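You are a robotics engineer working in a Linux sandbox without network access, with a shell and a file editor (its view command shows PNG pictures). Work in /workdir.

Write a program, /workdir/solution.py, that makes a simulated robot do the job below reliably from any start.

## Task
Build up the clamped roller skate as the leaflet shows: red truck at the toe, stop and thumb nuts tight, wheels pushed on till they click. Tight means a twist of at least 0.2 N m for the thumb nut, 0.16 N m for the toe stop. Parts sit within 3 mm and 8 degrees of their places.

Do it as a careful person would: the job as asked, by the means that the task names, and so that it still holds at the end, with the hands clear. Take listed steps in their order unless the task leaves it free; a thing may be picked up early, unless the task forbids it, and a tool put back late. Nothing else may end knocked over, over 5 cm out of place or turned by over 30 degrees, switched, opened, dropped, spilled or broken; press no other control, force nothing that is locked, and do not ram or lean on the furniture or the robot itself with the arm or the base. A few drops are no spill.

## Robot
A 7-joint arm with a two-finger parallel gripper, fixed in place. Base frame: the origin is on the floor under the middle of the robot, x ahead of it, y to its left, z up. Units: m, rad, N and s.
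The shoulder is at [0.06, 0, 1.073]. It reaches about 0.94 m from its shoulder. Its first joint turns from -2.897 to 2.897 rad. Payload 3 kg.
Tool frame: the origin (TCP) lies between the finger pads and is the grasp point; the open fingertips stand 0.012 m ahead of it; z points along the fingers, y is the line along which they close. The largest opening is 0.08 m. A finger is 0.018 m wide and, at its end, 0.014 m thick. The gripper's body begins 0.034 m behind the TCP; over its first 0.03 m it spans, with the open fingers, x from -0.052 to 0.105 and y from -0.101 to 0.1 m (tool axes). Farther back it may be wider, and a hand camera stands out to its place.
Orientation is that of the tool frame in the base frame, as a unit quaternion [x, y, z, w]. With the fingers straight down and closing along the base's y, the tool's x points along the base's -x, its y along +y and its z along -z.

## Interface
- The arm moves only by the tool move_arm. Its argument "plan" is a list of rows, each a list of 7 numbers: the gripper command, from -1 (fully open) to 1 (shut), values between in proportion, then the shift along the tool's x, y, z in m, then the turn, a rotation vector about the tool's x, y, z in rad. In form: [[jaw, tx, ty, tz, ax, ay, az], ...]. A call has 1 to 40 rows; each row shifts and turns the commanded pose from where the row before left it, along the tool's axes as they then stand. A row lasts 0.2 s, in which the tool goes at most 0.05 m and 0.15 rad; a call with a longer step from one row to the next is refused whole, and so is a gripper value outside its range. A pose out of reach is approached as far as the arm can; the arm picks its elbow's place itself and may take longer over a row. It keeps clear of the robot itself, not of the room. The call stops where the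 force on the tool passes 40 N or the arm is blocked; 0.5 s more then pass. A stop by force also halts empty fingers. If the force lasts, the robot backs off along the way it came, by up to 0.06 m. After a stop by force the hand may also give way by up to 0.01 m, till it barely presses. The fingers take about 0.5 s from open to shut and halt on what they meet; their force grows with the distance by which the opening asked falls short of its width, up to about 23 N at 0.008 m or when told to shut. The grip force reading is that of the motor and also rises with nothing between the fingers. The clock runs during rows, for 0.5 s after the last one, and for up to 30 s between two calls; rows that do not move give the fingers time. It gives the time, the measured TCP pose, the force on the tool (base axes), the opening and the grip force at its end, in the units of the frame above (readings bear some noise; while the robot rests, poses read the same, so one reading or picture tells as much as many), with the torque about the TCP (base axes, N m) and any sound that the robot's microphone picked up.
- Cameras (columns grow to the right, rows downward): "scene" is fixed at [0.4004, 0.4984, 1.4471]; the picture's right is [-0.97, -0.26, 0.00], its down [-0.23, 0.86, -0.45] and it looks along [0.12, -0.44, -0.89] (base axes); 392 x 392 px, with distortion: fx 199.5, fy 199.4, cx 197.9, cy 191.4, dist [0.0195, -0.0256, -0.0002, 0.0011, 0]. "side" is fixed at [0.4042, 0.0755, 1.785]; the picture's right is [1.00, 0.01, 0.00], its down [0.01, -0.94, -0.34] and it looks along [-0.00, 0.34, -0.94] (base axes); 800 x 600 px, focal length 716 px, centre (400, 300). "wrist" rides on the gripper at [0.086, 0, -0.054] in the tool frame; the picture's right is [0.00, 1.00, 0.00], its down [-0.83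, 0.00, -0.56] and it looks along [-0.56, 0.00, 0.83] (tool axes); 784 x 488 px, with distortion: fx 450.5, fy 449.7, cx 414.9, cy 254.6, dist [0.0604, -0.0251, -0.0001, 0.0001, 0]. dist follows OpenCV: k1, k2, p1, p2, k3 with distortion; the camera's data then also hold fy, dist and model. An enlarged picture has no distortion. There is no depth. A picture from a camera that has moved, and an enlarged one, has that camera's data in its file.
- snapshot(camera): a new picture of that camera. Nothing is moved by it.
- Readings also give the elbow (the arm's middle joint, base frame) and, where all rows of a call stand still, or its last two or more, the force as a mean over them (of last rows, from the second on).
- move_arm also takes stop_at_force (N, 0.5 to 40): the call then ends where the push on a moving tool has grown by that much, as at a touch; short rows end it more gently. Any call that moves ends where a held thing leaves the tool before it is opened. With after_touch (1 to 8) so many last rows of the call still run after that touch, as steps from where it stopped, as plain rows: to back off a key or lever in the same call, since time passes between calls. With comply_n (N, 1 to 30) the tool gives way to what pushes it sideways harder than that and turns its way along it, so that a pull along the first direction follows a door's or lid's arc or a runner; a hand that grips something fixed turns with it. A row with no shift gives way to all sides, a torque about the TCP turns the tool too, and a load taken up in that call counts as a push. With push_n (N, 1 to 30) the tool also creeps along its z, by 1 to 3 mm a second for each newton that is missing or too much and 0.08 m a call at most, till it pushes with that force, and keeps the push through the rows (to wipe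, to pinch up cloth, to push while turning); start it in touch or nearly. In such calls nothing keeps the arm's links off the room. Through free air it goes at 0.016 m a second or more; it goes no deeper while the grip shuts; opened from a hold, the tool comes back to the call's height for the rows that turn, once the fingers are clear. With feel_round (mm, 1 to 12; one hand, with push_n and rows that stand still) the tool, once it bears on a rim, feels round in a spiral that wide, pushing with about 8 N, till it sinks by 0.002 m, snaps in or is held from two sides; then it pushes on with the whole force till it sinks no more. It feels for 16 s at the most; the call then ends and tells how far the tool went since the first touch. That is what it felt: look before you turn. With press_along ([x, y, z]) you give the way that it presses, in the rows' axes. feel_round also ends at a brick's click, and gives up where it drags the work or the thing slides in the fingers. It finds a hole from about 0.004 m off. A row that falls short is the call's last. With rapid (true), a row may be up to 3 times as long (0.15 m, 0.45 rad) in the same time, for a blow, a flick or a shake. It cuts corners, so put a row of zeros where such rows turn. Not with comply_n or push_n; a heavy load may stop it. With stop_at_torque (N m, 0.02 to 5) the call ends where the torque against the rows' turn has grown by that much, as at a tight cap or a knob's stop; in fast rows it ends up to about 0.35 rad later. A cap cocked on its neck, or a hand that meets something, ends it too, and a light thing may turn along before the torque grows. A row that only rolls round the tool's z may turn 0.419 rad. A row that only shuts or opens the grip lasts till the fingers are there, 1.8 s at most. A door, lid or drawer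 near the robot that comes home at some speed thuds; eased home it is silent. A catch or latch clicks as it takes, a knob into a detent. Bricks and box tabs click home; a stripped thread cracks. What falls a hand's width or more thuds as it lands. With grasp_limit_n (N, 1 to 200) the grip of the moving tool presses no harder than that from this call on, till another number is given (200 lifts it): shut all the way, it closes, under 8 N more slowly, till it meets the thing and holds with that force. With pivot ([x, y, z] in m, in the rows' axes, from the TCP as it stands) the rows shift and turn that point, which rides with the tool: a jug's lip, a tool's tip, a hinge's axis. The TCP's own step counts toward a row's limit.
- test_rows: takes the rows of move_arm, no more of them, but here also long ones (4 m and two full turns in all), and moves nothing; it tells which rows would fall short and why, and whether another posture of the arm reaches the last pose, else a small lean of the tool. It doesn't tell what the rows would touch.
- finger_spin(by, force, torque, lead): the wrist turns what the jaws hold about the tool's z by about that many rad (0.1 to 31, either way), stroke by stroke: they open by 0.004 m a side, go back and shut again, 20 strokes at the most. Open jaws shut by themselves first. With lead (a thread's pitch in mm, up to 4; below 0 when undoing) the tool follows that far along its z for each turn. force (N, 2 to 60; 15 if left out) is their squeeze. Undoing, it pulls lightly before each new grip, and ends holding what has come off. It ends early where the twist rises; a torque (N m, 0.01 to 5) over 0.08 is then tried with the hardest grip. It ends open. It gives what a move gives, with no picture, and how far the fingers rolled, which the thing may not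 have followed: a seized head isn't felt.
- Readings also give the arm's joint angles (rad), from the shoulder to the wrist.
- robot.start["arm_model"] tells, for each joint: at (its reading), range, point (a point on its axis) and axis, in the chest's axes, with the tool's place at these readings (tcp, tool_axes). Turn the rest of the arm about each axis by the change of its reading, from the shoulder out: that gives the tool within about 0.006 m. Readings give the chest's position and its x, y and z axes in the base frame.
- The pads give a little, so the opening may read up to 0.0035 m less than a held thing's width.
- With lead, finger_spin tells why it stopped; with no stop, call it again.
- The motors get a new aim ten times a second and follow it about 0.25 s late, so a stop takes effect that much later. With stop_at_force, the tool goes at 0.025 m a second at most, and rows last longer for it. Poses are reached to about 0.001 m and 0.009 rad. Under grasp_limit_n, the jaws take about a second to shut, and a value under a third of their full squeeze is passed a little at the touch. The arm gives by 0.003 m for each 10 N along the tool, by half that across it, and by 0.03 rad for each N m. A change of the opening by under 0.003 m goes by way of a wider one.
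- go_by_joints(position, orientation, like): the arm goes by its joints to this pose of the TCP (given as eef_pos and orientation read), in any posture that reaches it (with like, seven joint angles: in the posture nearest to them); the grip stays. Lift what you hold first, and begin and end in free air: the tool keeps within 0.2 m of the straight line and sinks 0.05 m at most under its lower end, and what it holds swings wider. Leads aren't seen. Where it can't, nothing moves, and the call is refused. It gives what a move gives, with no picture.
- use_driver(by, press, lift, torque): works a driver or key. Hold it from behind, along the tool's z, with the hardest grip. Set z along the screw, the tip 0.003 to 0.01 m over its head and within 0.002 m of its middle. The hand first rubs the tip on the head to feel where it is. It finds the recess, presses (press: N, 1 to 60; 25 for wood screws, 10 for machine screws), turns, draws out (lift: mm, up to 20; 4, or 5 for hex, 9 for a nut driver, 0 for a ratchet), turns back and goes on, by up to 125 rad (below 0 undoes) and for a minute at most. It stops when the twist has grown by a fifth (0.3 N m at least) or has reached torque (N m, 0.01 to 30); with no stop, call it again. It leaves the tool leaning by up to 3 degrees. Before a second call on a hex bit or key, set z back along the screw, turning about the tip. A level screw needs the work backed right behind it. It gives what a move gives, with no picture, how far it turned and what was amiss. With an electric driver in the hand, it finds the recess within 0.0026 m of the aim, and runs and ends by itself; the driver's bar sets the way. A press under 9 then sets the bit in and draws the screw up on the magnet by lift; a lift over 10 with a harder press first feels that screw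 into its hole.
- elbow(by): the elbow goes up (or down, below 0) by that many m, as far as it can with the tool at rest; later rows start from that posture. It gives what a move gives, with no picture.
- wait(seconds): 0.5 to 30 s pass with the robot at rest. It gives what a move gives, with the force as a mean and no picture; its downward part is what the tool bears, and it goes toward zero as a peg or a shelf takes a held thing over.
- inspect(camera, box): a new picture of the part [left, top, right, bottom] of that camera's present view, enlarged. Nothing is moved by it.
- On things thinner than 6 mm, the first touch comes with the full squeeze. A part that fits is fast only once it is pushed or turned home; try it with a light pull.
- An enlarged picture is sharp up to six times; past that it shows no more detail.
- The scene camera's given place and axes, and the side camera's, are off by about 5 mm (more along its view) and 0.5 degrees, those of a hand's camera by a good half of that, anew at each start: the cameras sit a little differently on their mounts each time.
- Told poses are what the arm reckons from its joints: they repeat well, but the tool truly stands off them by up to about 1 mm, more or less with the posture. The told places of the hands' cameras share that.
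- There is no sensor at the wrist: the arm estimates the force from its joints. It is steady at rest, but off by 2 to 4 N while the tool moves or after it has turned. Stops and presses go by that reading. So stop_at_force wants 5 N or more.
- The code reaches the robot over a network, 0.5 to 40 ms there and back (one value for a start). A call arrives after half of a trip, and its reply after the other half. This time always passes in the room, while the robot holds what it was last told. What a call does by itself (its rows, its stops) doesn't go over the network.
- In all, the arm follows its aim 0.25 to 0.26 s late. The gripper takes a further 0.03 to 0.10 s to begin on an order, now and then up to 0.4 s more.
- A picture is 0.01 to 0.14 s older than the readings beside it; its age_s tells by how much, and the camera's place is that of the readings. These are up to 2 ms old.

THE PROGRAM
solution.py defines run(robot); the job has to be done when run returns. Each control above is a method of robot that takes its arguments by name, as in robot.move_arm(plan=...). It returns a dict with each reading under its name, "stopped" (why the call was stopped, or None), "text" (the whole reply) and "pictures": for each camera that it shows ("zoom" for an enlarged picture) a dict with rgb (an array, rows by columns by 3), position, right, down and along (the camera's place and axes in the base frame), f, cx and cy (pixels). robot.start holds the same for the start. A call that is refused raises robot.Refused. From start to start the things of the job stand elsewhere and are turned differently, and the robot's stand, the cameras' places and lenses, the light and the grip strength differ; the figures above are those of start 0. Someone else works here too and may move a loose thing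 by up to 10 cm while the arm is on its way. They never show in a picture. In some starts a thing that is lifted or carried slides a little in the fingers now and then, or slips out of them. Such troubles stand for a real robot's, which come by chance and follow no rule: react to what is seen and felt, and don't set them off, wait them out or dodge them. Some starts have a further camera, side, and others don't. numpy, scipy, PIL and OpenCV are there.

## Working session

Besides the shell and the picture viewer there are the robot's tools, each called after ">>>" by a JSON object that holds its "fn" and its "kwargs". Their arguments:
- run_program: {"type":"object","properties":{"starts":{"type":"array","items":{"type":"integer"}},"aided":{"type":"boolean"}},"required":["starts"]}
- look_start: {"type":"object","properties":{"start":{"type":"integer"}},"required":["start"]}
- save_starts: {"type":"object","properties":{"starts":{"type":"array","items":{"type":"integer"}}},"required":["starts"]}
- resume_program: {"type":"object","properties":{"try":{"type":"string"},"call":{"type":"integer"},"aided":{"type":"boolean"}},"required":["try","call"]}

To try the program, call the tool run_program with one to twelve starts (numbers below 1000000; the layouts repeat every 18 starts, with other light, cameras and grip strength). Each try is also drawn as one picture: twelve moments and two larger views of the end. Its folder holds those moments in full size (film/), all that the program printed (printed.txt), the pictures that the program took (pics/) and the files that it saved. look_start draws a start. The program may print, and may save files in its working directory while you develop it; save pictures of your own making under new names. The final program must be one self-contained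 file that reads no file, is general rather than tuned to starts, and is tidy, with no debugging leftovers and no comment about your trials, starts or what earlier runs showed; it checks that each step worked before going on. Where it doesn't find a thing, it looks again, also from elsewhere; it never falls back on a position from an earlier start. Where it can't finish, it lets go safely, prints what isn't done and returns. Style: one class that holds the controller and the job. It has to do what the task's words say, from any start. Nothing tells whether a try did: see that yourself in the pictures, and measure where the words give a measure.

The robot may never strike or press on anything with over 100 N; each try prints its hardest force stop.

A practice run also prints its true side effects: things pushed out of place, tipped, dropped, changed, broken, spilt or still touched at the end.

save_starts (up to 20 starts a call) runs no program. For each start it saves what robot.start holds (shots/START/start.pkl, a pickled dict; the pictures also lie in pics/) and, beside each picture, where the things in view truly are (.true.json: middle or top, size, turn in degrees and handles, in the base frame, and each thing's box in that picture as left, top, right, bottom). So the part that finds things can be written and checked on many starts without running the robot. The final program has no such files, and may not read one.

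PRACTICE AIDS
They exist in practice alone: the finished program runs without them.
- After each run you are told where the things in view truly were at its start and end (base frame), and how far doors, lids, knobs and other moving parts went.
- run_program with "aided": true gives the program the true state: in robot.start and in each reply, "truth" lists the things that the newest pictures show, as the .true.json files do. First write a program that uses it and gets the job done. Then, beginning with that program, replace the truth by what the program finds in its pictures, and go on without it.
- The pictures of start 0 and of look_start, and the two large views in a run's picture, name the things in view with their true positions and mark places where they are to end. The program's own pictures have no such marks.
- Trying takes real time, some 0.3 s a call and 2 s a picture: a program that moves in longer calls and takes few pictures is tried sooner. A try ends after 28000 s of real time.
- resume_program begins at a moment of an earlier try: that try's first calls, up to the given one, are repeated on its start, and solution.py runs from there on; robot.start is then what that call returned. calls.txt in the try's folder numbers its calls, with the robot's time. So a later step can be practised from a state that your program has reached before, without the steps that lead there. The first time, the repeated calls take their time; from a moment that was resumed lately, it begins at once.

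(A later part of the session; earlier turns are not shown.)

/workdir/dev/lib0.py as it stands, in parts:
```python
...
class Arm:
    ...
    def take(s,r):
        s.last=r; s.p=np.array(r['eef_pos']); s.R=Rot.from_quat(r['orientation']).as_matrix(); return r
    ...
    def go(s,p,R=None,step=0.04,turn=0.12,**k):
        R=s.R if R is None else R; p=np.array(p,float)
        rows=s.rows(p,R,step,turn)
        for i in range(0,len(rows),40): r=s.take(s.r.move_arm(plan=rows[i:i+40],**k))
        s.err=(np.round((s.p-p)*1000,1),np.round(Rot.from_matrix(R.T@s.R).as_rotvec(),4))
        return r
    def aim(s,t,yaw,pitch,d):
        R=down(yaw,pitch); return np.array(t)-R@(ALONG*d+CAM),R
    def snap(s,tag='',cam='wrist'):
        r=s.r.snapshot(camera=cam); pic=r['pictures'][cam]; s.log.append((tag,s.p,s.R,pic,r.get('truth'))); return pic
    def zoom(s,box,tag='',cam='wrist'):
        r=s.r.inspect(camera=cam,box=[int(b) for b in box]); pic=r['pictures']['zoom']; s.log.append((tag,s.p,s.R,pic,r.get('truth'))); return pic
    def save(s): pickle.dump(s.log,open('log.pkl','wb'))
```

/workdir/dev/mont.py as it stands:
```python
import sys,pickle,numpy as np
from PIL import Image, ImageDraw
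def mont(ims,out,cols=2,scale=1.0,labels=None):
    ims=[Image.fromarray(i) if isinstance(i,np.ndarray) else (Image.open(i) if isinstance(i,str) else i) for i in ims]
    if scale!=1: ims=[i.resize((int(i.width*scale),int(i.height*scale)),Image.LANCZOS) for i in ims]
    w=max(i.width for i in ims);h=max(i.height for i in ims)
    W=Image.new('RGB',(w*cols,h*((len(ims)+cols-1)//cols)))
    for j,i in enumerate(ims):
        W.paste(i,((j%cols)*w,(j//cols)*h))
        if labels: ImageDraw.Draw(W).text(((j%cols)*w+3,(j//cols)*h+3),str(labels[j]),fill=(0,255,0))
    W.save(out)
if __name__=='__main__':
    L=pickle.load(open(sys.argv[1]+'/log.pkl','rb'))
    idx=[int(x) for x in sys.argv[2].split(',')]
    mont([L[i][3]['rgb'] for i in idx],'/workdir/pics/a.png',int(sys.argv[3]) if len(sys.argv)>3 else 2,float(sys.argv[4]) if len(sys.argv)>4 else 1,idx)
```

View /workdir/pics/a.png

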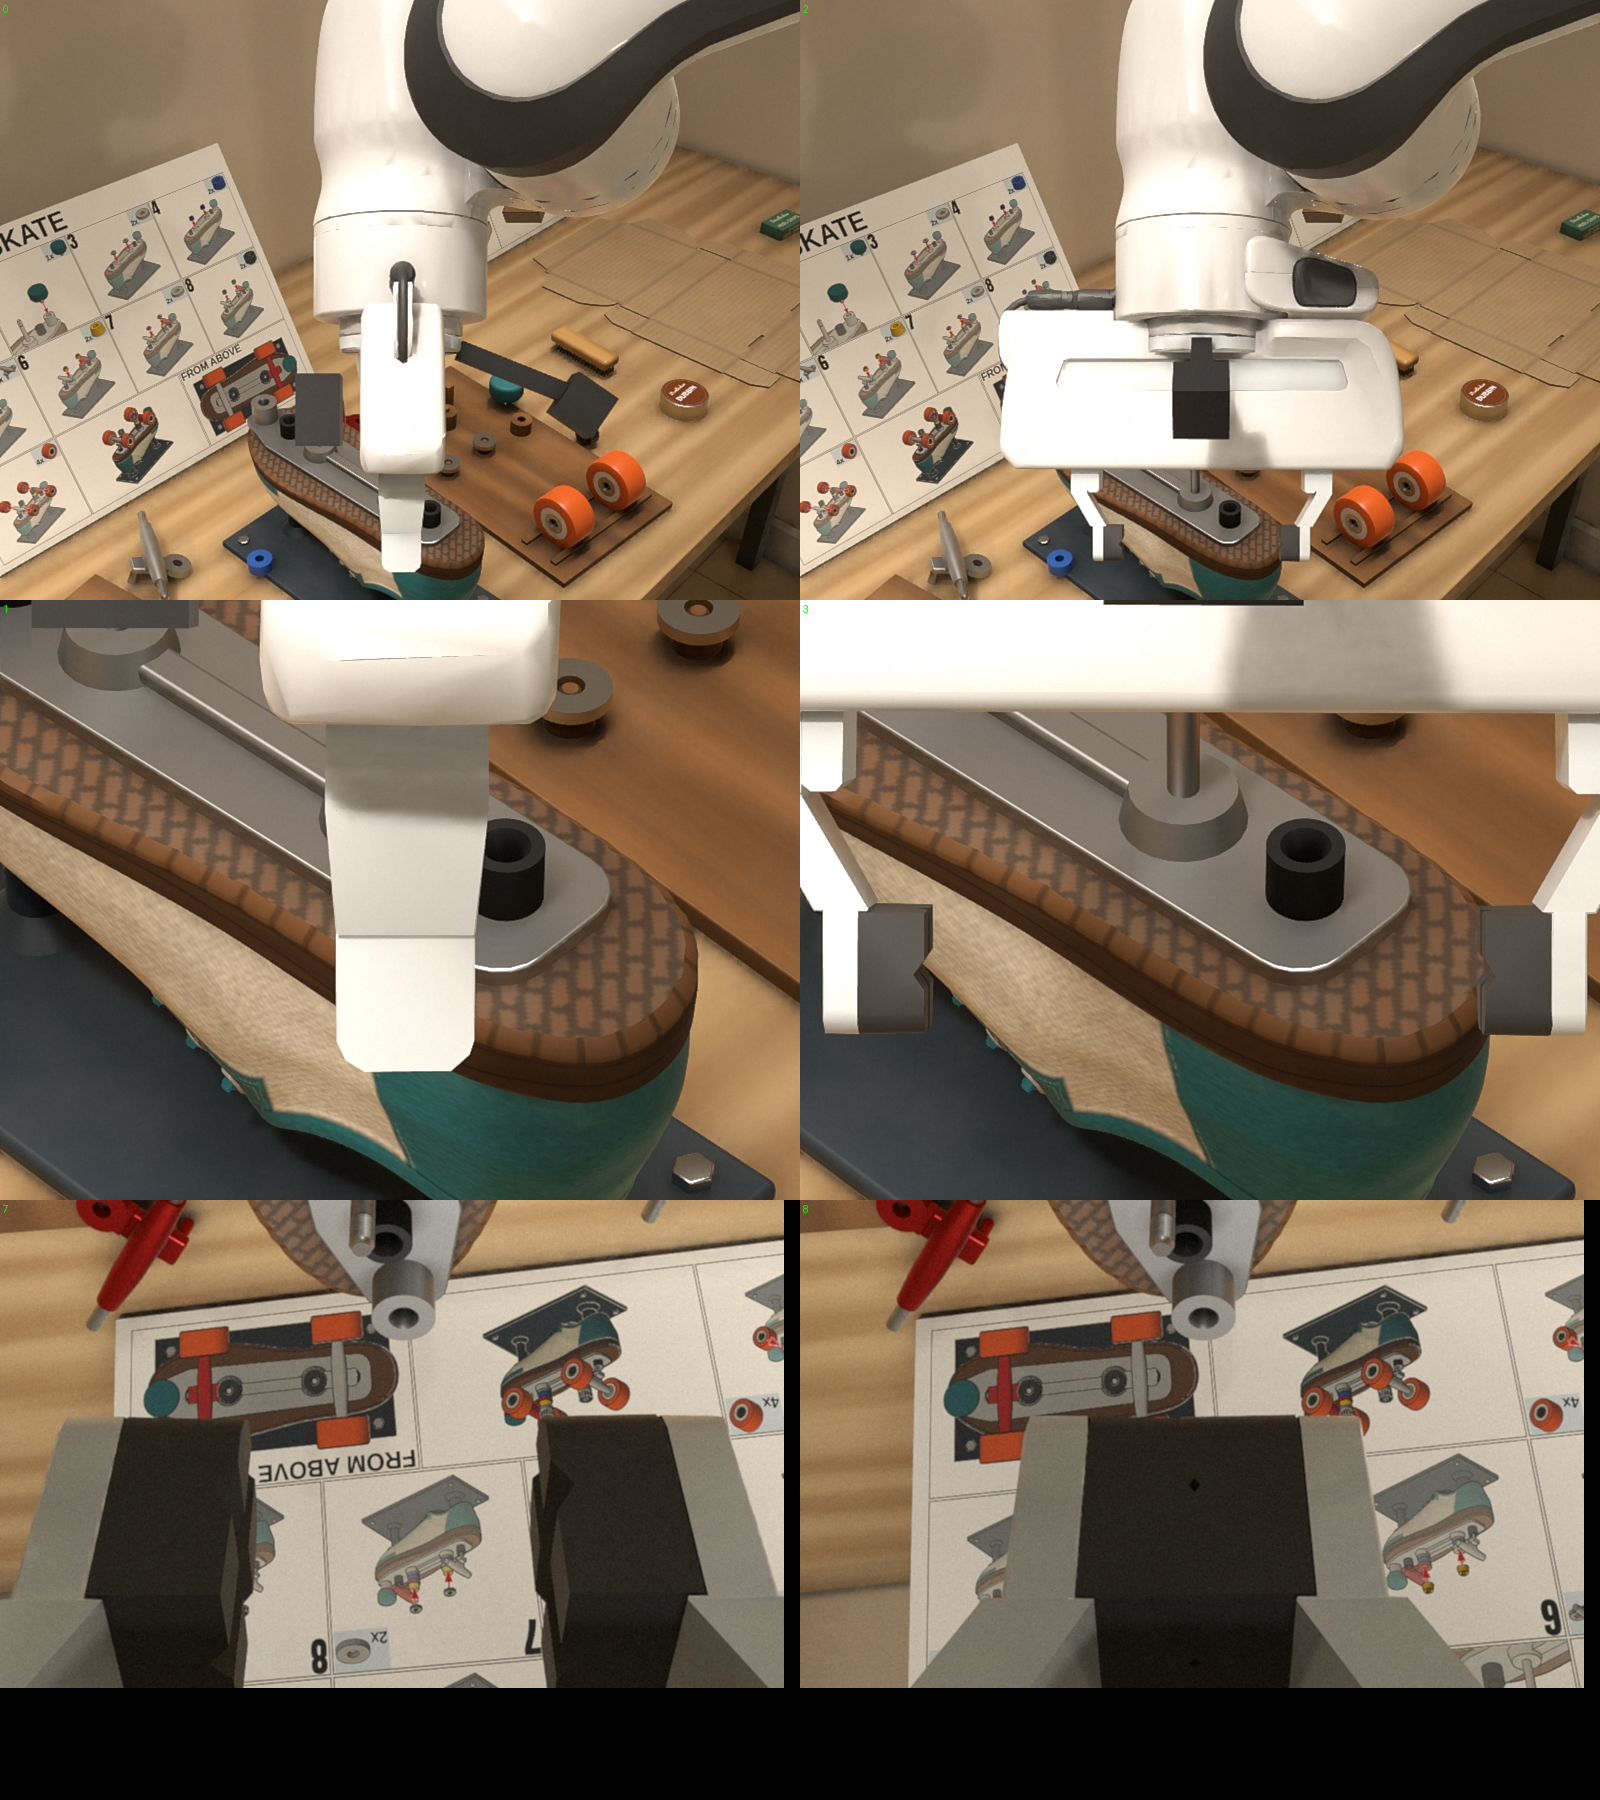

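```bash
cd /workdir; cat > dev/e1.py <<'E'
def box_at(a,t,w):
    P=a.log[-1][3]; d=np.array(t)-P['position']; u=P['cx']+P['f']*(d@P['right'])/(d@P['along']); v=P['cy']+P['f']*(d@P['down'])/(d@P['along'])
    h=w*488/784
    u=np.clip(u,w/2,784-w/2); v=np.clip(v,h/2,488-h/2)
    return [u-w/2,v-h/2,u+w/2,v+h/2]
def run(robot):
    a=Arm(robot)
    y=np.radians(58); c=np.array([0.49,0.38,0.88]); e=np.array([np.cos(y),np.sin(y),0])
    for yy,pp,d in ((y,0.59,.26),(y,0,.25),(y+1.57,0,.24),(y+2.6,0,.27),(y+1.57,-0.55,.3),(y,-0.4,.3),(y-1.57,0,.24),(y-1.57,-0.55,.3),(y-1.57,0.45,.24)):
        a.go(a.p*[1,1,0]+[0,0,1.08])
        p,R=a.aim(c,yy,pp,d)
        a.go(p*[1,1,0]+[0,0,1.08],R)
        r=a.go(p,R); print(a.err,r['joint angles'])
        a.take(robot.wait(seconds=0.5))
        a.snap('skate')
        bs=[box_at(a,c+e*s,260) for s in (-0.06,0.075)]
        for b in bs: a.zoom(b,'z')
    a.go(a.p*[1,1,0]+[0,0,1.08])
    # loose parts
    for t in ([0.485,0.531,0.757],[0.385,0.24,0.746],[0.64,0.125,0.76],[0.7,0.3,0.77]):
      for yy,pp in ((0.6,0.0),(-0.8,-0.2),(2.0,-0.2)):
        a.go(a.p*[1,1,0]+[0,0,1.02])
        p,R=a.aim(t,yy,pp,0.2 if t[1]<0.2 or t[0]>0.69 else 0.33)
        a.go(p*[1,1,0]+[0,0,1.02],R)
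        r=a.go(p,R); print(a.err,r['joint angles'])
        a.snap('part'); a.zoom(box_at(a,t,300 if t[1]<0.2 or t[0]>0.69 else 180))
    a.save()
E
cat dev/lib0.py dev/e1.py > solution.py
```

```text
(no output)
```

>>> {"fn": "run_program", "kwargs": {"starts": [0]}}

```text
start 0: the program ran to its end; ended at 128 s after 124 calls; force stops 0; side effects: none; picture: runs/007_start0/film.png
truly, at the start (base frame, m): cushion washer middle [0.4, 0.502, 0.76], turned -45.0 degrees; blue barrel cushion middle [0.369, 0.269, 0.746], turned 153.0 degrees; silver skate truck middle [0.485, 0.531, 0.757], turned 54.0 degrees; yellow cone cushion middle [0.439, 0.668, 0.752], turned -169.0 degrees; cushion washer middle [0.361, 0.541, 0.76], turned -45.0 degrees; cushion washer middle [0.638, 0.304, 0.76], turned -60.0 degrees; blue barrel cushion middle [0.698, 0.381, 0.752], turned -86.0 degrees; red skate truck middle [0.731, 0.295, 0.771], turned -60.0 degrees; yellow cone cushion middle [0.394, 0.217, 0.746], turned -32.0 degrees; cushion washer middle [0.666, 0.257, 0.76], turned -60.0 degrees; thumb nut middle [0.182, 0.555, 0.748], turned -36.0 degrees; skate wheel middle [0.23, 0.466, 0.776], turned 45.0 degrees; skate wheel middle [0.286, 0.409, 0.776], turned 45.0 degrees; thumb nut middle [0.621, 0.114, 0.753], turned 31.0 degrees; skate wheel middle [0.519, 0.218, 0.776], turned 30.0 degrees; skate wheel middle [0.56, 0.149, 0.776], turned 30.0 degrees
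truly, at the end (base frame, m): cushion washer middle [0.4, 0.502, 0.76], turned -45.0 degrees; blue barrel cushion middle [0.369, 0.269, 0.746], turned 153.0 degrees; silver skate truck middle [0.485, 0.531, 0.757], turned 54.0 degrees; yellow cone cushion middle [0.439, 0.668, 0.752], turned -169.0 degrees; cushion washer middle [0.361, 0.541, 0.76], turned -45.0 degrees; cushion washer middle [0.638, 0.304, 0.76], turned -60.0 degrees; blue barrel cushion middle [0.698, 0.381, 0.752], turned -86.0 degrees; red skate truck middle [0.731, 0.295, 0.771], turned -60.0 degrees; yellow cone cushion middle [0.394, 0.217, 0.746], turned -32.0 degrees; cushion washer middle [0.666, 0.257, 0.76], turned -60.0 degrees; thumb nut middle [0.182, 0.555, 0.748], turned -36.0 degrees; skate wheel middle [0.23, 0.466, 0.776], turned 45.0 degrees; skate wheel middle [0.286, 0.409, 0.776], turned 45.0 degrees; thumb nut middle [0.621, 0.114, 0.753], turned 31.0 degrees; skate wheel middle [0.519, 0.218, 0.776], turned 30.0 degrees; skate wheel middle [0.56, 0.149, 0.776], turned 30.0 degrees
(array([0.2, 0.5, 0.4]), array([-0.0038,  0.004 , -0.0023])) [0.576, 0.679, 0.333, 1.136, -0.286, 1.948, -0.134]
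(array([-1. ,  0.2,  0.3]), array([-0.0017, -0.001 ,  0.    ])) [0.339, -0.04, 0.354, 2.217, 0.019, 0.96, -0.332]
(array([-0.4, -0.1,  0.7]), array([ 0.0044,  0.0008, -0.0024])) [0.316, 0.175, 0.342, 1.981, -0.068, 0.991, -1.894]
(array([0.3, 0.3, 0.7]), array([-0.0019, -0.0005,  0.0026])) [0.298, 0.318, 0.449, 1.737, -0.152, 1.122, -2.815]
(array([ 1. , -1.2, -0.8]), array([-0.0059,  0.002 , -0.0002])) [0.101, 0.597, 0.311, 1.424, 0.264, 1.484, -2.262]
(array([ 0. , -0.3,  0.4]), array([-0.0001, -0.0002, -0.0045])) [0.145, -0.482, 0.49, 2.733, 0.723, 0.572, -0.951]
(array([0. , 0.3, 0. ]), array([-0.0019,  0.0006, -0.0066])) [-1.072, -0.339, 1.803, 2.07, 0.387, 1.025, 1.087]
(array([-0.7,  0.2,  0.1]), array([ 0.0048, -0.0011,  0.001 ])) [-0.653, -0.702, 1.7, 2.122, 0.178, 0.962, 1.525]
(array([-0.4, -0.4,  0.4]), array([-0.0002,  0.0048,  0.0104])) [-1.637, -0.457, 2.054, 1.819, 0.775, 1.466, 0.745]
(array([ 0.3, -0.9,  1. ]), array([-0.0044,  0.0007,  0.0071])) [-1.264, -0.377, 2.149, 2.032, 0.398, 0.934, 0.08]
(array([ 0.1,  0.5, -0.1]), array([-0.004 ,  0.0013, -0.0046])) [-1.319, -0.963, 2.117, 1.368, 0.618, 1.26, 1.609]
(array([-0.3, -0.5,  0. ]), array([-0.0042,  0.0004,  0.0014])) [-1.838, -0.464, 2.423, 1.892, 0.623, 0.949, -1.738]
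(array([-0.8,  0.3,  0.2]), array([-0.0006,  0.0019, -0.0011])) [-1.871, 0.775, 2.421, 2.927, -0.606, 0.944, 0.496]
(array([ 1.6, -0.4,  0.1]), array([ 0.0018,  0.0053, -0.0078])) [-1.822, 0.171, 2.85, 2.623, -0.344, 0.766, 2.084]
(array([ 0.5,  0.2, -0.2]), array([ 0.0005, -0.0001,  0.0037])) [-1.534, 1.169, 1.717, 2.585, -1.054, 1.197, -1.018]
(array([ 0.4, -0. , -0.2]), array([-0.0006,  0.0019,  0.0052])) [-0.918, 0.838, 1.18, 2.077, -0.993, 0.963, 0.227]
(array([-0.4,  1.1,  0.4]), array([-0.0011, -0.0064, -0.0075])) [-0.59, 0.583, 0.92, 2.143, -0.997, 0.775, 1.803]
(array([-0.3, -0.9,  0.1]), array([-0.0004,  0.0027,  0.001 ])) [-1.009, 1.199, 1.314, 1.878, -1.073, 1.169, -1.304]
(array([-0.2,  1.3,  0.2]), array([-0.0013, -0.0025, -0.003 ])) [-0.374, 0.981, 1.045, 1.618, -0.932, 1.108, 0.326]
(array([-0.6,  0.9,  1.7]), array([-0.001 ,  0.0025, -0.0012])) [-0.082, 0.836, 0.784, 1.611, -0.908, 1.026, 1.848]
(array([ 0.6, -0. ,  0.3]), array([0.0011, 0.0044, 0.0053])) [-0.49, 1.248, 1.232, 1.45, -1.007, 1.216, -1.203]
```

```bash
cd /workdir; cat > dev/core.py <<'E'
import cv2
import numpy as np
from scipy.spatial import ConvexHull
from scipy.spatial.transform import Rotation

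MM = 0.001
X, Y, Z = np.eye(3)

def unit(v):
    v = np.asarray(v, float)
    return v / (np.linalg.norm(v, axis=-1, keepdims=True) + 1e-12)

def pose(p=(0, 0, 0), R=None):
    T = np.eye(4)
    T[:3, 3] = p
    if R is not None:
        T[:3, :3] = R
    return T

def turn(rotvec):
    return cv2.Rodrigues(np.asarray(rotvec, float))[0]

def rotvec(R):
    return Rotation.from_matrix(R[:3, :3]).as_rotvec()

def nudge(d):
    return pose(d[:3], turn(d[3:6]))

def inv(T):
    return pose(-T[:3, :3].T @ T[:3, 3], T[:3, :3].T)

def apply(T, points):
    return np.asarray(points) @ T[:3, :3].T + T[:3, 3]

class View:
    def __init__(self, picture):
        fx, fy = picture['f'], picture.get('fy', picture['f'])
        self.K = np.array([[fx, 0, picture['cx'] - 0.5], [0, fy, picture['cy'] - 0.5], [0, 0, 1]])
        self.rgb = np.ascontiguousarray(picture['rgb'], np.uint8)
        if picture.get('dist') is not None:
            self.rgb = cv2.undistort(self.rgb, self.K, np.asarray(picture['dist'], float))
        axes = np.column_stack([picture['right'], picture['down'], picture['along']])
        self.told = pose(picture['position'], Rotation.from_matrix(axes).as_matrix())
        self.T = self.told
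    def project(self, points):
        c = (np.asarray(points) - self.T[:3, 3]) @ self.T[:3, :3]
        return c[..., :2] / np.maximum(c[..., 2:], 1e-4) * self.K.diagonal()[:2] + self.K[:2, 2]
    def ray(self, uv):
        n = (np.asarray(uv, float) - self.K[:2, 2]) / self.K.diagonal()[:2]
        return unit(np.concatenate([n, np.ones(n.shape[:-1] + (1,))], -1) @ self.T[:3, :3].T)
    def at_height(self, uv, z):
        d = self.ray(uv)
        return self.T[:3, 3] + d * (z - self.T[2, 3]) / d[..., 2:]
def ortho(v,T,x0,x1,y0,y1,res):
    xs=np.arange(x0,x1,res); ys=np.arange(y1,y0,-res)
    G=np.stack([*np.meshgrid(xs,ys),np.zeros((len(ys),len(xs)))],-1)
    uv=v.project(apply(T,G)).astype(np.float32)
    return cv2.remap(v.rgb,uv[...,0],uv[...,1],cv2.INTER_LINEAR)
E
cat > dev/ba.py <<'E'
import sys,pickle; sys.path.insert(0,'/workdir/dev')
from core import *
from scipy.optimize import least_squares
L=pickle.load(open(sys.argv[1]+'/log.pkl','rb'))
ids=[i for i,l in enumerate(L) if l[0] in('skate','part')]
V=[View(L[i][3]) for i in ids]
# zoom vs plain offset
for i in ids[:3]:
    a,b=View(L[i][3]),View(L[i+1][3])
    H=a.K@np.linalg.inv(b.K)
    w=cv2.warpPerspective(a.rgb,H,(784,488),flags=cv2.WARP_INVERSE_MAP|cv2.INTER_CUBIC)
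    s=cv2.phaseCorrelate(cv2.GaussianBlur(w[...,1].astype(np.float32),(0,0),2),cv2.GaussianBlur(b.rgb[...,1].astype(np.float32),(0,0),3),cv2.createHanningWindow((784,488),cv2.CV_32F))
    M=np.eye(2,3,dtype=np.float32); cv2.findTransformECC(w[...,1],cv2.GaussianBlur(b.rgb[...,1],(0,0),2),M,cv2.MOTION_TRANSLATION)
    print('offset px',M[:,2]*H[0,0],np.abs(a.told-b.told).max())
sift=cv2.SIFT_create(3000,contrastThreshold=0.02)
F=[]
for v in V:
    m=np.full(v.rgb.shape[:2],255,np.uint8); m[385:,:260]=0; m[385:,590:]=0
    k,d=sift.detectAndCompute(cv2.cvtColor(v.rgb,cv2.COLOR_RGB2GRAY),m); F.append((np.array([x.pt for x in k])-0.25,d))
M=[]
for i in range(len(V)):
  for j in range(i):
    if np.linalg.norm(V[i].T[:3,3]-V[j].T[:3,3])<0.04: continue
    mm=[m for m,n in cv2.BFMatcher().knnMatch(F[i][1],F[j][1],2) if m.distance<0.75*n.distance]
    if len(mm)<8: continue
    M.append((i,j,F[i][0][[m.queryIdx for m in mm]],F[j][0][[m.trainIdx for m in mm]]))
def res(x,per=False):
    for k,v in enumerate(V): v.T=v.told@nudge(x[:6])@(nudge(x[6+6*k:12+6*k]) if per else np.eye(4))
    out=[]
    for i,j,a,b in M:
        n=unit(np.cross(V[i].ray(a),V[j].ray(b))); out.append(n@(V[i].T[:3,3]-V[j].T[:3,3])*1000)
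    return np.concatenate(out)
x=np.zeros(6)
for s in (3,1,0.4): x=least_squares(res,x,loss='cauchy',f_scale=s,x_scale=1e-3).x
r=res(x); print(len(r),np.round(x*1000,2),np.median(np.abs(r)))
y=np.r_[x,np.zeros(6*len(V))]
y=least_squares(lambda y:np.r_[res(y,True),y[6:]/np.tile([.0005]*3+[.001]*3,len(V))*.2],y,loss='cauchy',f_scale=.3,x_scale=1e-3).x
print(np.round(y[:6]*1000,2),np.median(np.abs(res(y,True)))); print(np.round(y[6:].reshape(-1,6).std(0)*1000,2))
pickle.dump({i:(V[k].T) for k,i in enumerate(ids)},open(sys.argv[1]+'/ba.pkl','wb'))
E
time python3 dev/ba.py runs/007_start0; python3 dev/mont.py runs/007_start0 13,14,22,23,25,26
```

```text
Still running in the background as job /tmp/bash_jobs.1000/373d9d8a2cf4 (pid 1309).
```

View /workdir/pics/a.png

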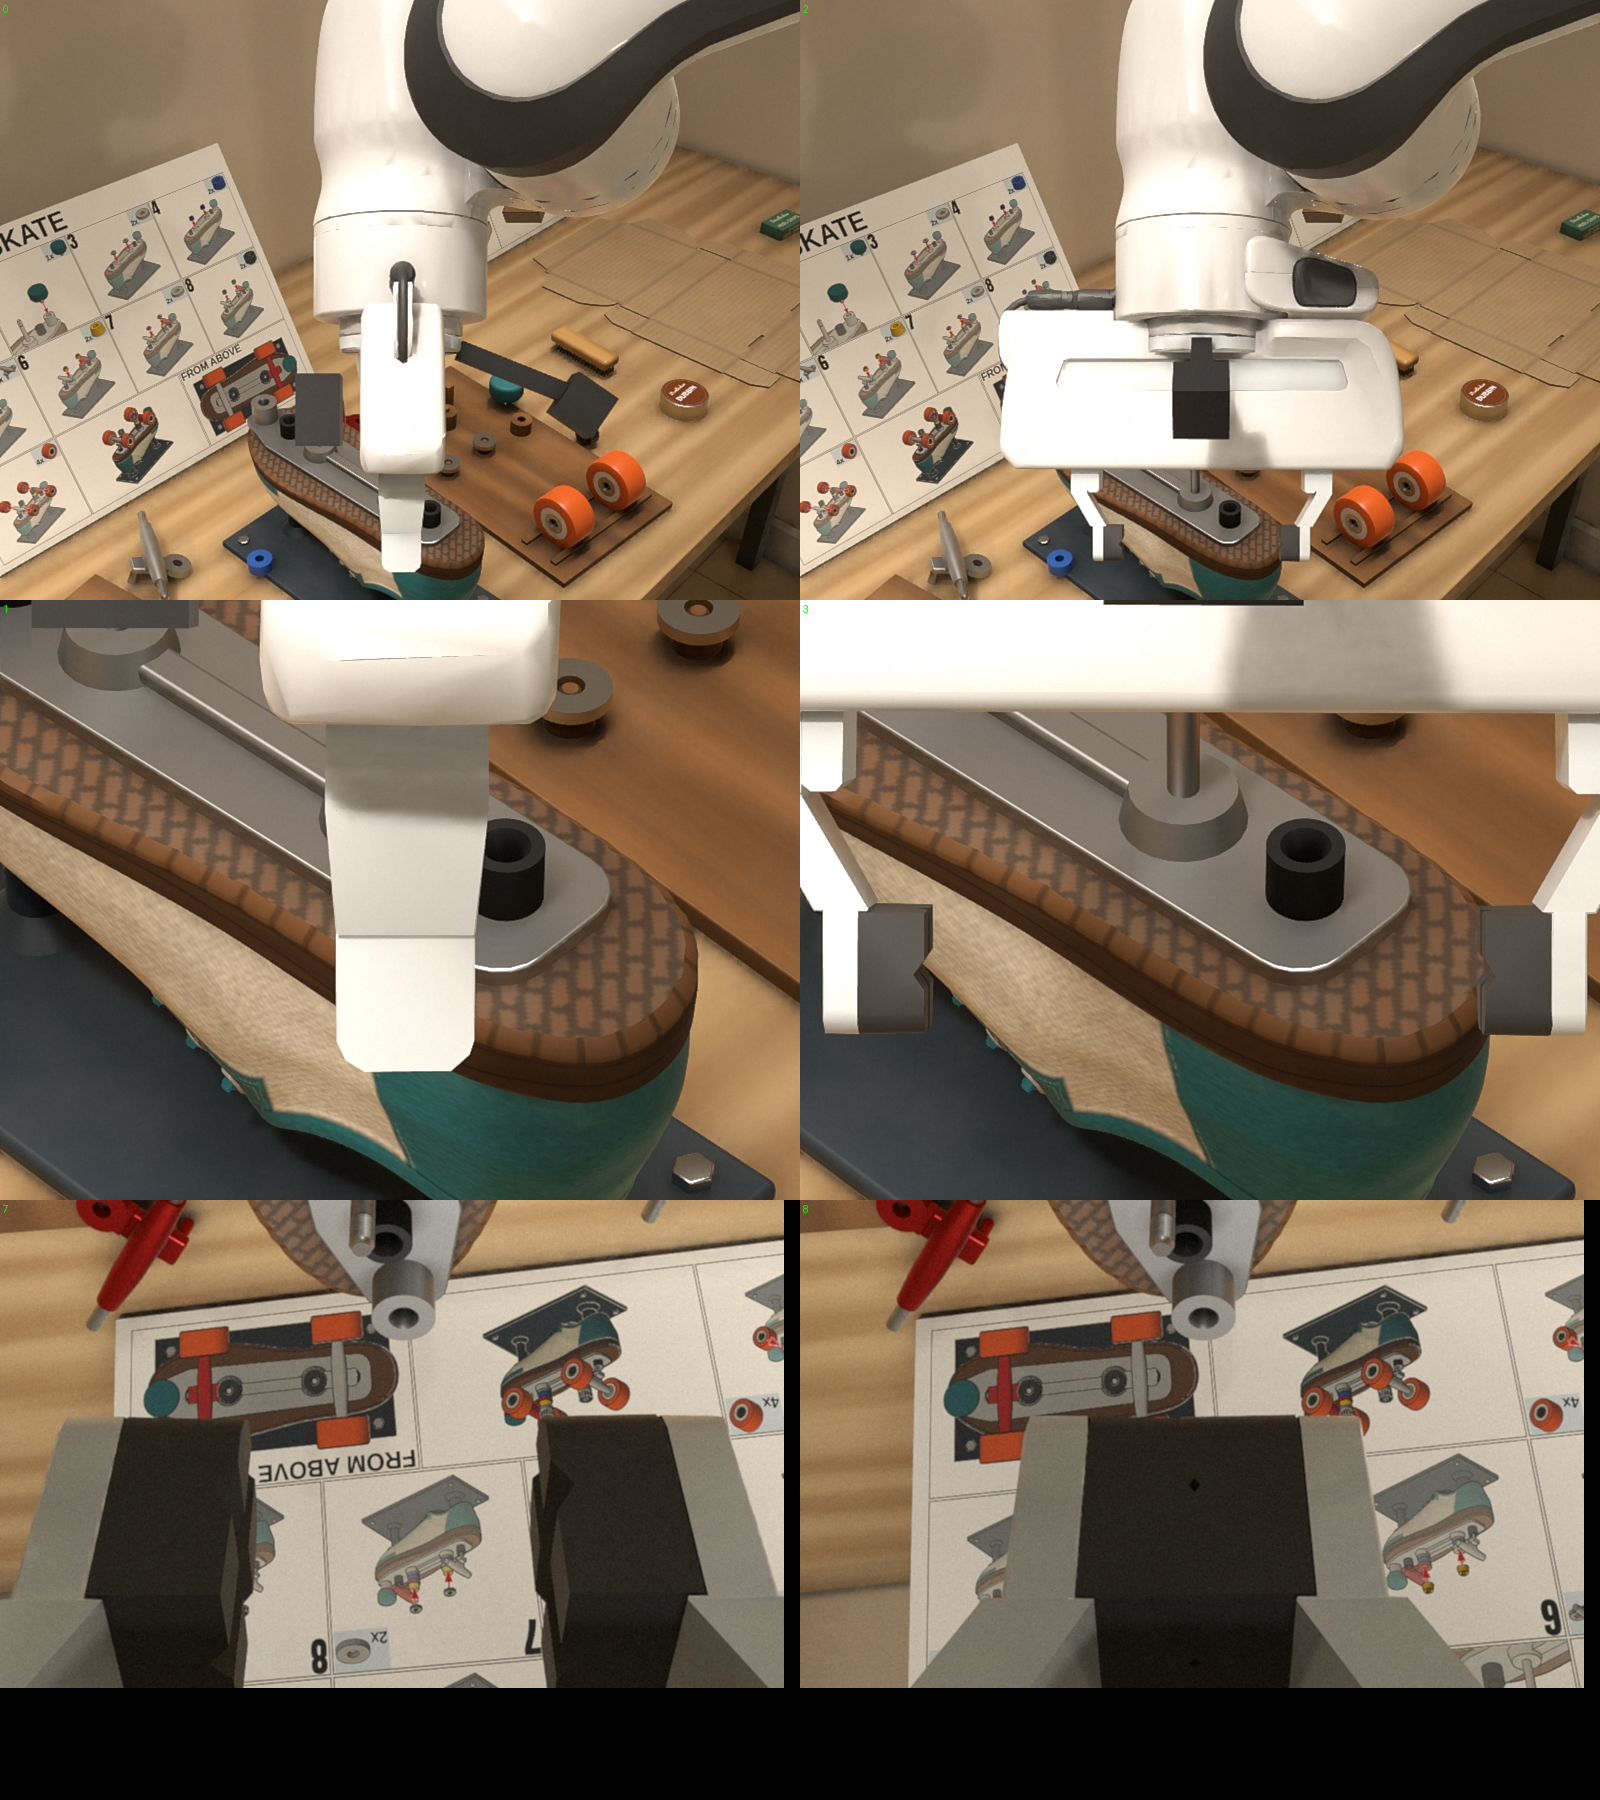

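```bash
cd /workdir; kill -- -$(cat /tmp/bash_jobs.1000/373d9d8a2cf4/pid); python3 - <<'E'
s=open('dev/ba.py').read()
a=s.index('def res(')
s=s[:a]+'''
I=np.concatenate([[m[0]]*len(m[2]) for m in M]); J=np.concatenate([[m[1]]*len(m[2]) for m in M])
loc=lambda v,a: v.ray(a)@v.T[:3,:3]
A=np.concatenate([loc(V[m[0]],m[2]) for m in M]); B=np.concatenate([loc(V[m[1]],m[3]) for m in M])
def res(x,per=False):
    for k,v in enumerate(V): v.T=v.told@nudge(x[:6])@(nudge(x[6+6*k:12+6*k]) if per else np.eye(4))
    T=np.array([v.T for v in V])
    a=np.einsum('nij,nj->ni',T[I,:3,:3],A); b=np.einsum('nij,nj->ni',T[J,:3,:3],B); t=unit(T[I,:3,3]-T[J,:3,3])
    return (np.cross(a,b)*t).sum(1)/np.sqrt((np.cross(a,t)**2).sum(1)+(np.cross(b,t)**2).sum(1))*450
def gn(f,x,scales,prior):
    for s in scales:
        r=f(x); Jm=np.stack([(f(x+1e-6*e)-r)/1e-6 for e in np.eye(len(x))],1); w=1/(1+(r/s)**2)**2
        x=x-np.linalg.solve(Jm.T@(Jm*w[:,None])+np.diag(prior),Jm.T@(w*r)+prior*x)
    return x
x=gn(res,np.zeros(6),[8,5,3,2,2,1,1,1,1],np.ones(6))
r=res(x); print(len(r),np.round(x*1000,2),np.median(np.abs(r)))
y=gn(lambda y:res(y,True),np.r_[x,np.zeros(6*len(V))],[2,1,1,1,.6,.6,.6],np.r_[np.ones(6),(0.4/np.tile([.0005]*3+[.001]*3,len(V)))**2])
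print(np.round(y[:6]*1000,2),np.median(np.abs(res(y,True)))); print(np.round(y[6:].reshape(-1,6).std(0)*1000,2))
pickle.dump({i:(V[k].T) for k,i in enumerate(ids)},open(sys.argv[1]+'/ba.pkl','wb'))
'''
open('dev/ba.py','w').write(s)
E
export OMP_NUM_THREADS=1 OPENBLAS_NUM_THREADS=1; time timeout 200 python3 dev/ba.py runs/007_start0; python3 dev/mont.py runs/007_start0 13,14,22,23,25,26
```

```text
offset px [-0.10488046 -0.02633347] 0.0
offset px [-0.06860071 -0.14852804] 0.0
offset px [-0.18543503 -0.2706571 ] 9.999999999998899e-05
7110 [-1.44  0.47  6.79  3.72 -3.08 -1.61] 32.92169034488042
[-1.42  0.47  7.17  2.88 -3.63 -0.91] 32.90028411003121
[0.16 0.24 0.21 0.39 0.36 0.37]
real	0m19.113s
user	0m23.551s
sys	0m1.981s
```

View /workdir/pics/a.png

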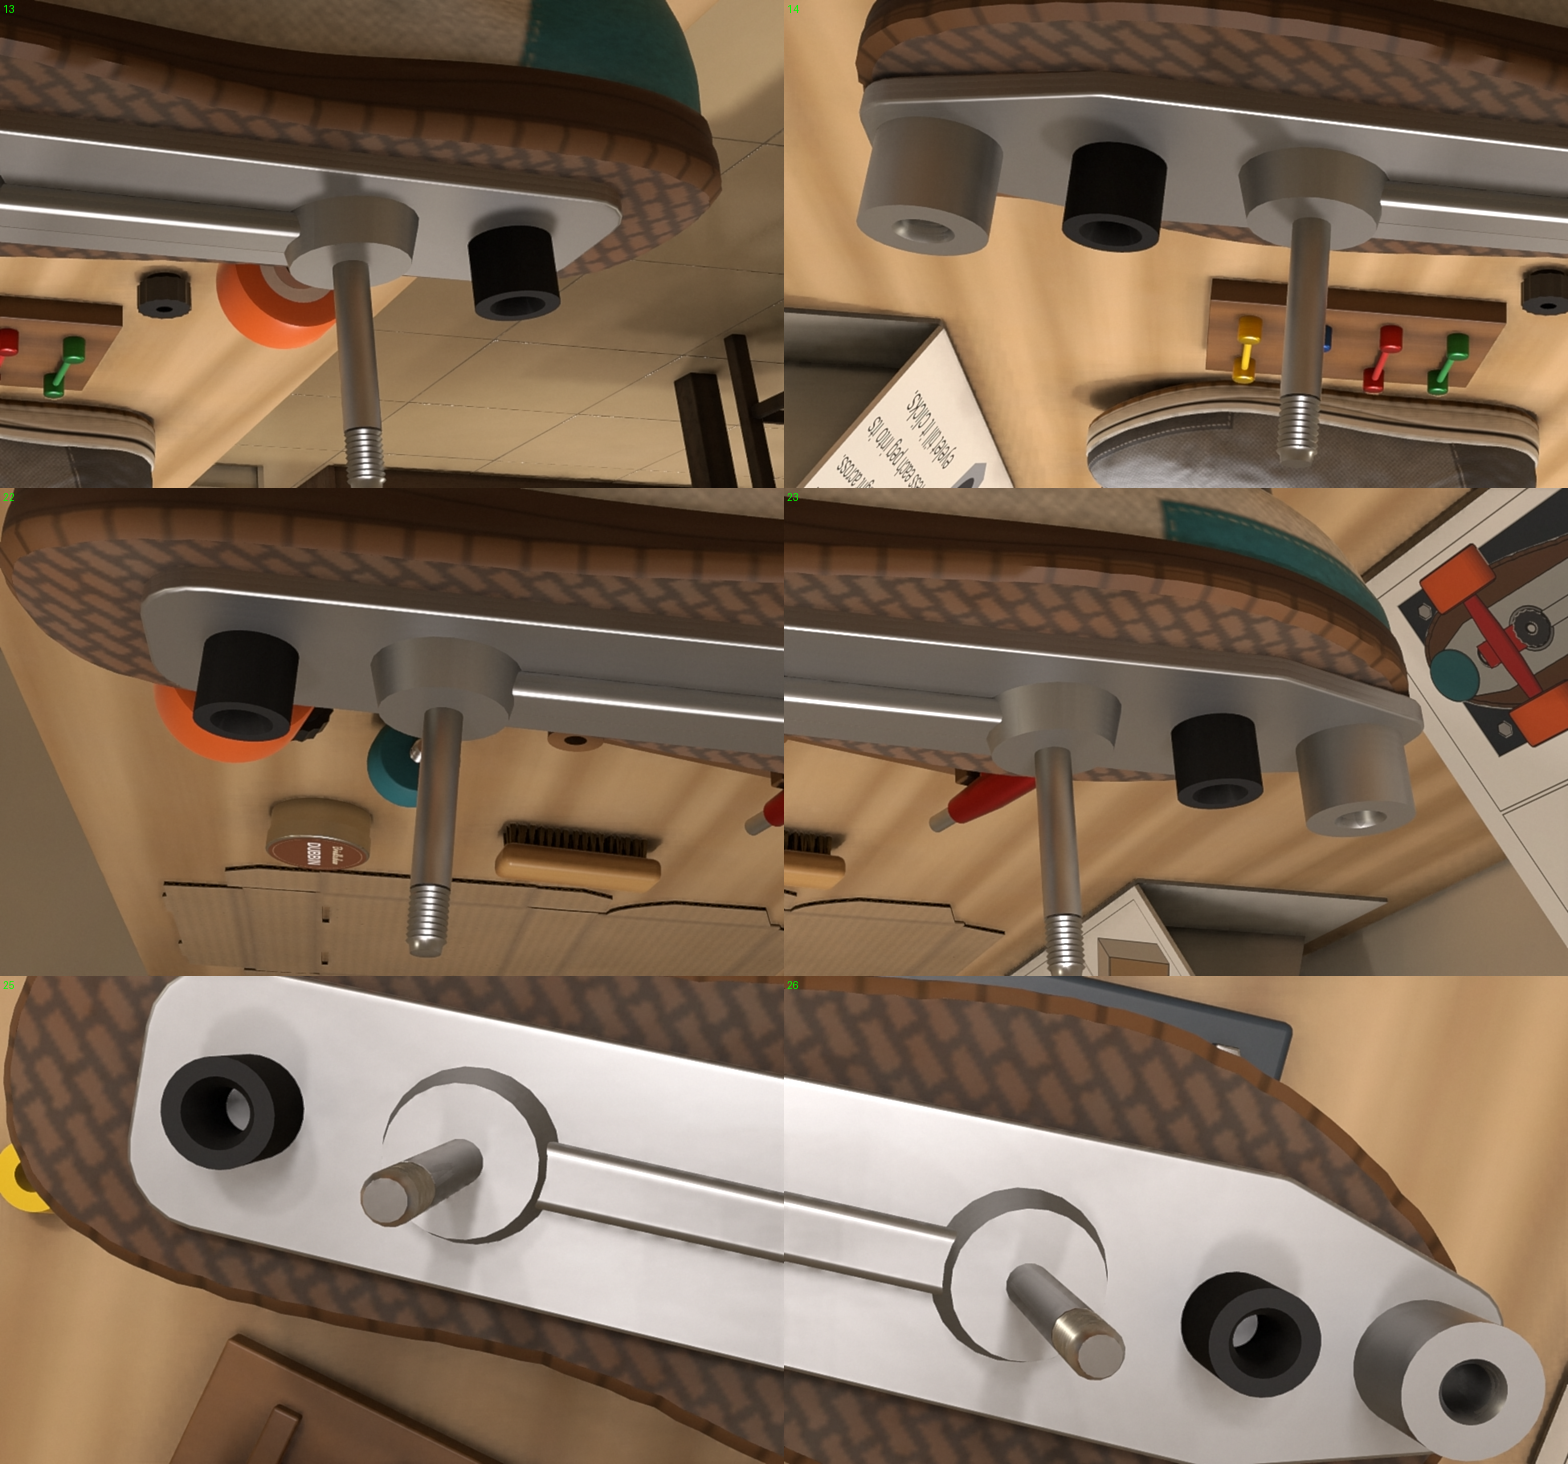

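```bash
cd /workdir; cat >> dev/core.py <<'E'

class Solid:
    """A convex piece: the hull of some points."""
    def __init__(self, points):
        hull = ConvexHull(points)
        self.points = hull.points[hull.vertices]
        self.planes = np.unique(hull.equations.round(6), axis=0)
        ends, faces = [], []
        for f, (corners, others) in enumerate(zip(hull.simplices, hull.neighbors)):
            for k, g in enumerate(others):
                if f < g and hull.equations[f, :3] @ hull.equations[g, :3] < 0.99999:
                    ends.append(hull.points[np.delete(corners, k)])
                    faces.append(hull.equations[[f, g]])
        self.ends, self.faces = np.array(ends), np.array(faces)
        self.sharp = (self.faces[:, 0, :3] * self.faces[:, 1, :3]).sum(1) < 0.8

    def edges(self, eye, creases):
        front = self.faces[..., :3] @ eye + self.faces[..., 3] > 0
        rim = front[:, 0] != front[:, 1]
        return self.ends[rim | (self.sharp & front[:, 0]) if creases else rim]

    def hides(self, points, eye, shrink=0.15 * MM):
        a = points @ self.planes[:, :3].T + self.planes[:, 3] + shrink
        b = self.planes[:, :3] @ eye + self.planes[:, 3] + shrink
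        with np.errstate(divide='ignore', invalid='ignore'):
            t = a / (a - b)
        enter = np.where(b < a, t, 0).max(1).clip(0)
        leave = np.where(b > a, t, 1).min(1).clip(None, 1)
        return enter < leave

def circle(r, z, at=(0, 0), n=32):
    a = np.arange(n) * 2 * np.pi / n
    return np.column_stack([at[0] + r * np.cos(a), at[1] + r * np.sin(a), np.full(n, z)]) * MM

def lathe(profile, at=(0, 0), n=32):
    return np.vstack([circle(r, z, at, n) for r, z in profile])

def block(xs, ys, zs):
    return np.array([[x, y, z] for x in xs for y in ys for z in zs]) * MM

class Shape:
    """Convex pieces, with closed lines (points, outward normal) drawn on their faces."""
    def __init__(self, pieces, marks=()):
        self.solids = [Solid(p) for p in pieces]
        self.marks = [(np.stack([m, np.roll(m, 1, 0)], 1), np.asarray(n, float)) for m, n in marks]
        self.points = np.vstack([s.points for s in self.solids])

    def hides(self, T, points, eye, shrink=0.15 * MM):
        B = inv(T)
        points, eye = apply(B, points), apply(B, eye)
        return np.any([s.hides(points, eye, shrink) for s in self.solids], 0)

    def contour(self, T, eye, step, creases=True):
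        eye = apply(inv(T), eye)
        ends = [s.edges(eye, creases) for s in self.solids]
        ends += [m for m, n in self.marks if creases and unit(eye - m[0, 0]) @ n > 0.15]
        ends = np.vstack(ends)
        along = ends[:, 1] - ends[:, 0]
        length = np.linalg.norm(along, axis=1)
        total = np.cumsum(length)
        s = np.arange(step / 2, total[-1], step)
        k = np.searchsorted(total, s)
        points = ends[k, 1] - along[k] * ((total[k] - s) / length[k])[:, None]
        seen = ~np.any([q.hides(points, eye) for q in self.solids], 0)
        return points[seen], unit(along[k])[seen]

def sample(image, uv):
    uv = uv.astype(np.float32)
    return cv2.remap(image, uv[..., 0], uv[..., 1], cv2.INTER_LINEAR, borderMode=cv2.BORDER_REPLICATE)

def find_edges(image, uv, normal, reach):
    """Offsets along the normals to the best colour step within reach, and the steps' strengths."""
    s = np.linspace(-1, 1, 25) * reach
    gap = max(1.0, reach / 8)
    side = normal[:, ::-1] * [1, -1]
    line = uv[:, None] + normal[:, None] * s[:, None]
    step = sum(sample(image, line + (side * k + normal * gap)[:, None]) - sample(image, line + (side * k - normal * gap)[:, None])
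               for k in (-gap, 0, gap)) / 3
    g = np.linalg.norm(step.reshape(len(uv), len(s), -1), axis=2)
    peak = (g[:, 1:-1] >= g[:, :-2]) & (g[:, 1:-1] >= g[:, 2:])
    k = np.argmax(peak * np.sqrt(g[:, 1:-1]) * np.exp(-0.7 * (s[1:-1] / reach) ** 2), 1) + 1
    i = np.arange(len(uv))
    a, b, c = g[i, k - 1], g[i, k], g[i, k + 1]
    fine = np.clip(0.5 * (a - c) / np.minimum(a - 2 * b + c, -1e-6), -0.5, 0.5)
    return s[k] + fine * (s[1] - s[0]), b * peak[i, k - 1]
def draw(v,shape,T,step=0.001,col=(0,255,0),img=None):
    img=v.rgb.copy() if img is None else img
    P,_=shape.contour(T,v.T[:3,3],step)
    for u in v.project(apply(T,P)):
        if abs(u).max()<5000: cv2.circle(img,(int(u[0]*16),int(u[1]*16)),12,col,-1,cv2.LINE_AA,4)
    return img
E
cat > dev/m1.py <<'E'
import sys,pickle; sys.path.insert(0,'/workdir/dev')
from core import *
from scipy.optimize import least_squares
L=pickle.load(open('runs/007_start0/log.pkl','rb'))
obs={'hc':{13:(516,303),22:(241,230),25:(217,137)},'ht':{22:(426,460),25:(386,225),13:(366,486)},'hb':{13:(350,263),22:(443,224),25:(461,184)},'tt':{14:(513,459),26:(317,380)},'tb':{14:(527,222),23:(268,264),26:(244,310)},'tc':{14:(327,230),23:(436,304),26:(481,366)},'bo':{14:(139,230),23:(575,328),26:(689,416)}}
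V={i:View(L[i][3]) for i in (13,14,22,23,25,26)}
def f(x):
    for v in V.values(): v.T=v.told@nudge(x[:6])
    return np.r_[np.concatenate([V[i].project(x[6+3*k:9+3*k])-u for k,o in enumerate(obs.values()) for i,u in o.items()]),x[:3]/.003,x[3:6]/.005]
r=least_squares(f,np.r_[np.zeros(6),[.49,.38,.88]*7],x_scale=1e-3); print(r.x[:6].round(4),r.fun.std())
P=r.x[6:].reshape(-1,3); c=(P[2]+P[4])/2; e=unit((P[5]-P[0])*[1,1,0]); T=pose(c*[1,1,0],np.column_stack([e,np.cross(Z,e),Z])); print(c,np.degrees(np.arctan2(e[1],e[0])))
for k,p in zip(obs,P): print(k,(apply(inv(T),p)*1000).round(1))
v=View(L[0][3]); v.T=v.told@nudge(r.x[:6])
ims=[]
for z in (0.869,):
    o=ortho(v,T@pose([0,0,z]),-.17,.17,-.07,.07,0.00025)
    for x in range(-160,170,20): cv2.line(o,(int((x+170)*4),0),(int((x+170)*4),559),(0,255,0),1); cv2.putText(o,str(x),(int((x+170)*4),12),0,.4,(255,255,0))
    for y in range(-60,70,20): cv2.line(o,(0,int((70-y)*4)),(1359,int((70-y)*4)),(0,255,0),1)
    ims.append(o)
v=View(L[21][3]); v.T=v.told@nudge(r.x[:6])
o=ortho(v,T@pose([0,0,0.74],np.column_stack([X,Z,-Y])),-.17,.17,0,.2,0.00025*1)
for y in range(0,200,20): cv2.line(o,(0,int((200-y)*4)),(1359,int((200-y)*4)),(0,255,0),1)
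ims.append(o)
cv2.imwrite('pics/a.png',cv2.resize(np.vstack([i[:,:1360] for i in ims]),None,fx=.8,fy=.8)[...,::-1])
pickle.dump((r.x[:6],T),open('dev/m1.pkl','wb'))
E
python3 dev/m1.py
```

```text
[-0.0011 -0.0011  0.0066 -0.0034 -0.0047 -0.001 ] 0.7393625709682843
[0.48929293 0.378402   0.87965299] 45.02278808718965
hc [-8.730e+01  1.000e-01  8.854e+02]
ht [-47.1   0.  930.1]
hb [-4.710e+01  2.000e-01  8.795e+02]
tt [4.710e+01 2.000e-01 9.305e+02]
tb [ 4.710e+01 -2.000e-01  8.798e+02]
tc [8.720e+01 1.000e-01 8.857e+02]
bo [122.2   0.  888.9]
```

View /workdir/pics/a.png

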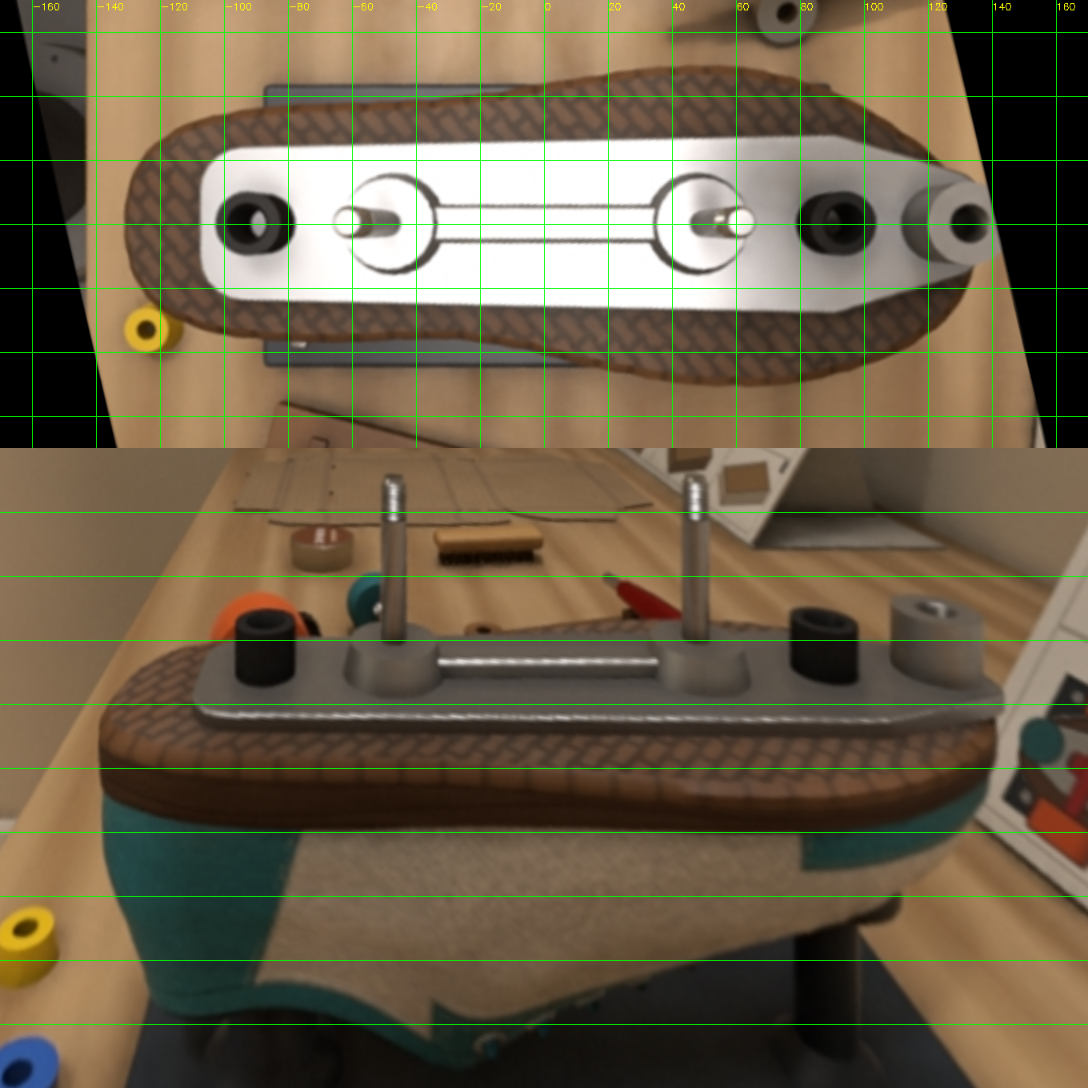

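```bash
cd /workdir; python3 dev/mont.py runs/007_start0 28,30,32,34,36,38,40,42,44,46,48,50 3 0.66
```

```text
(no output)
```

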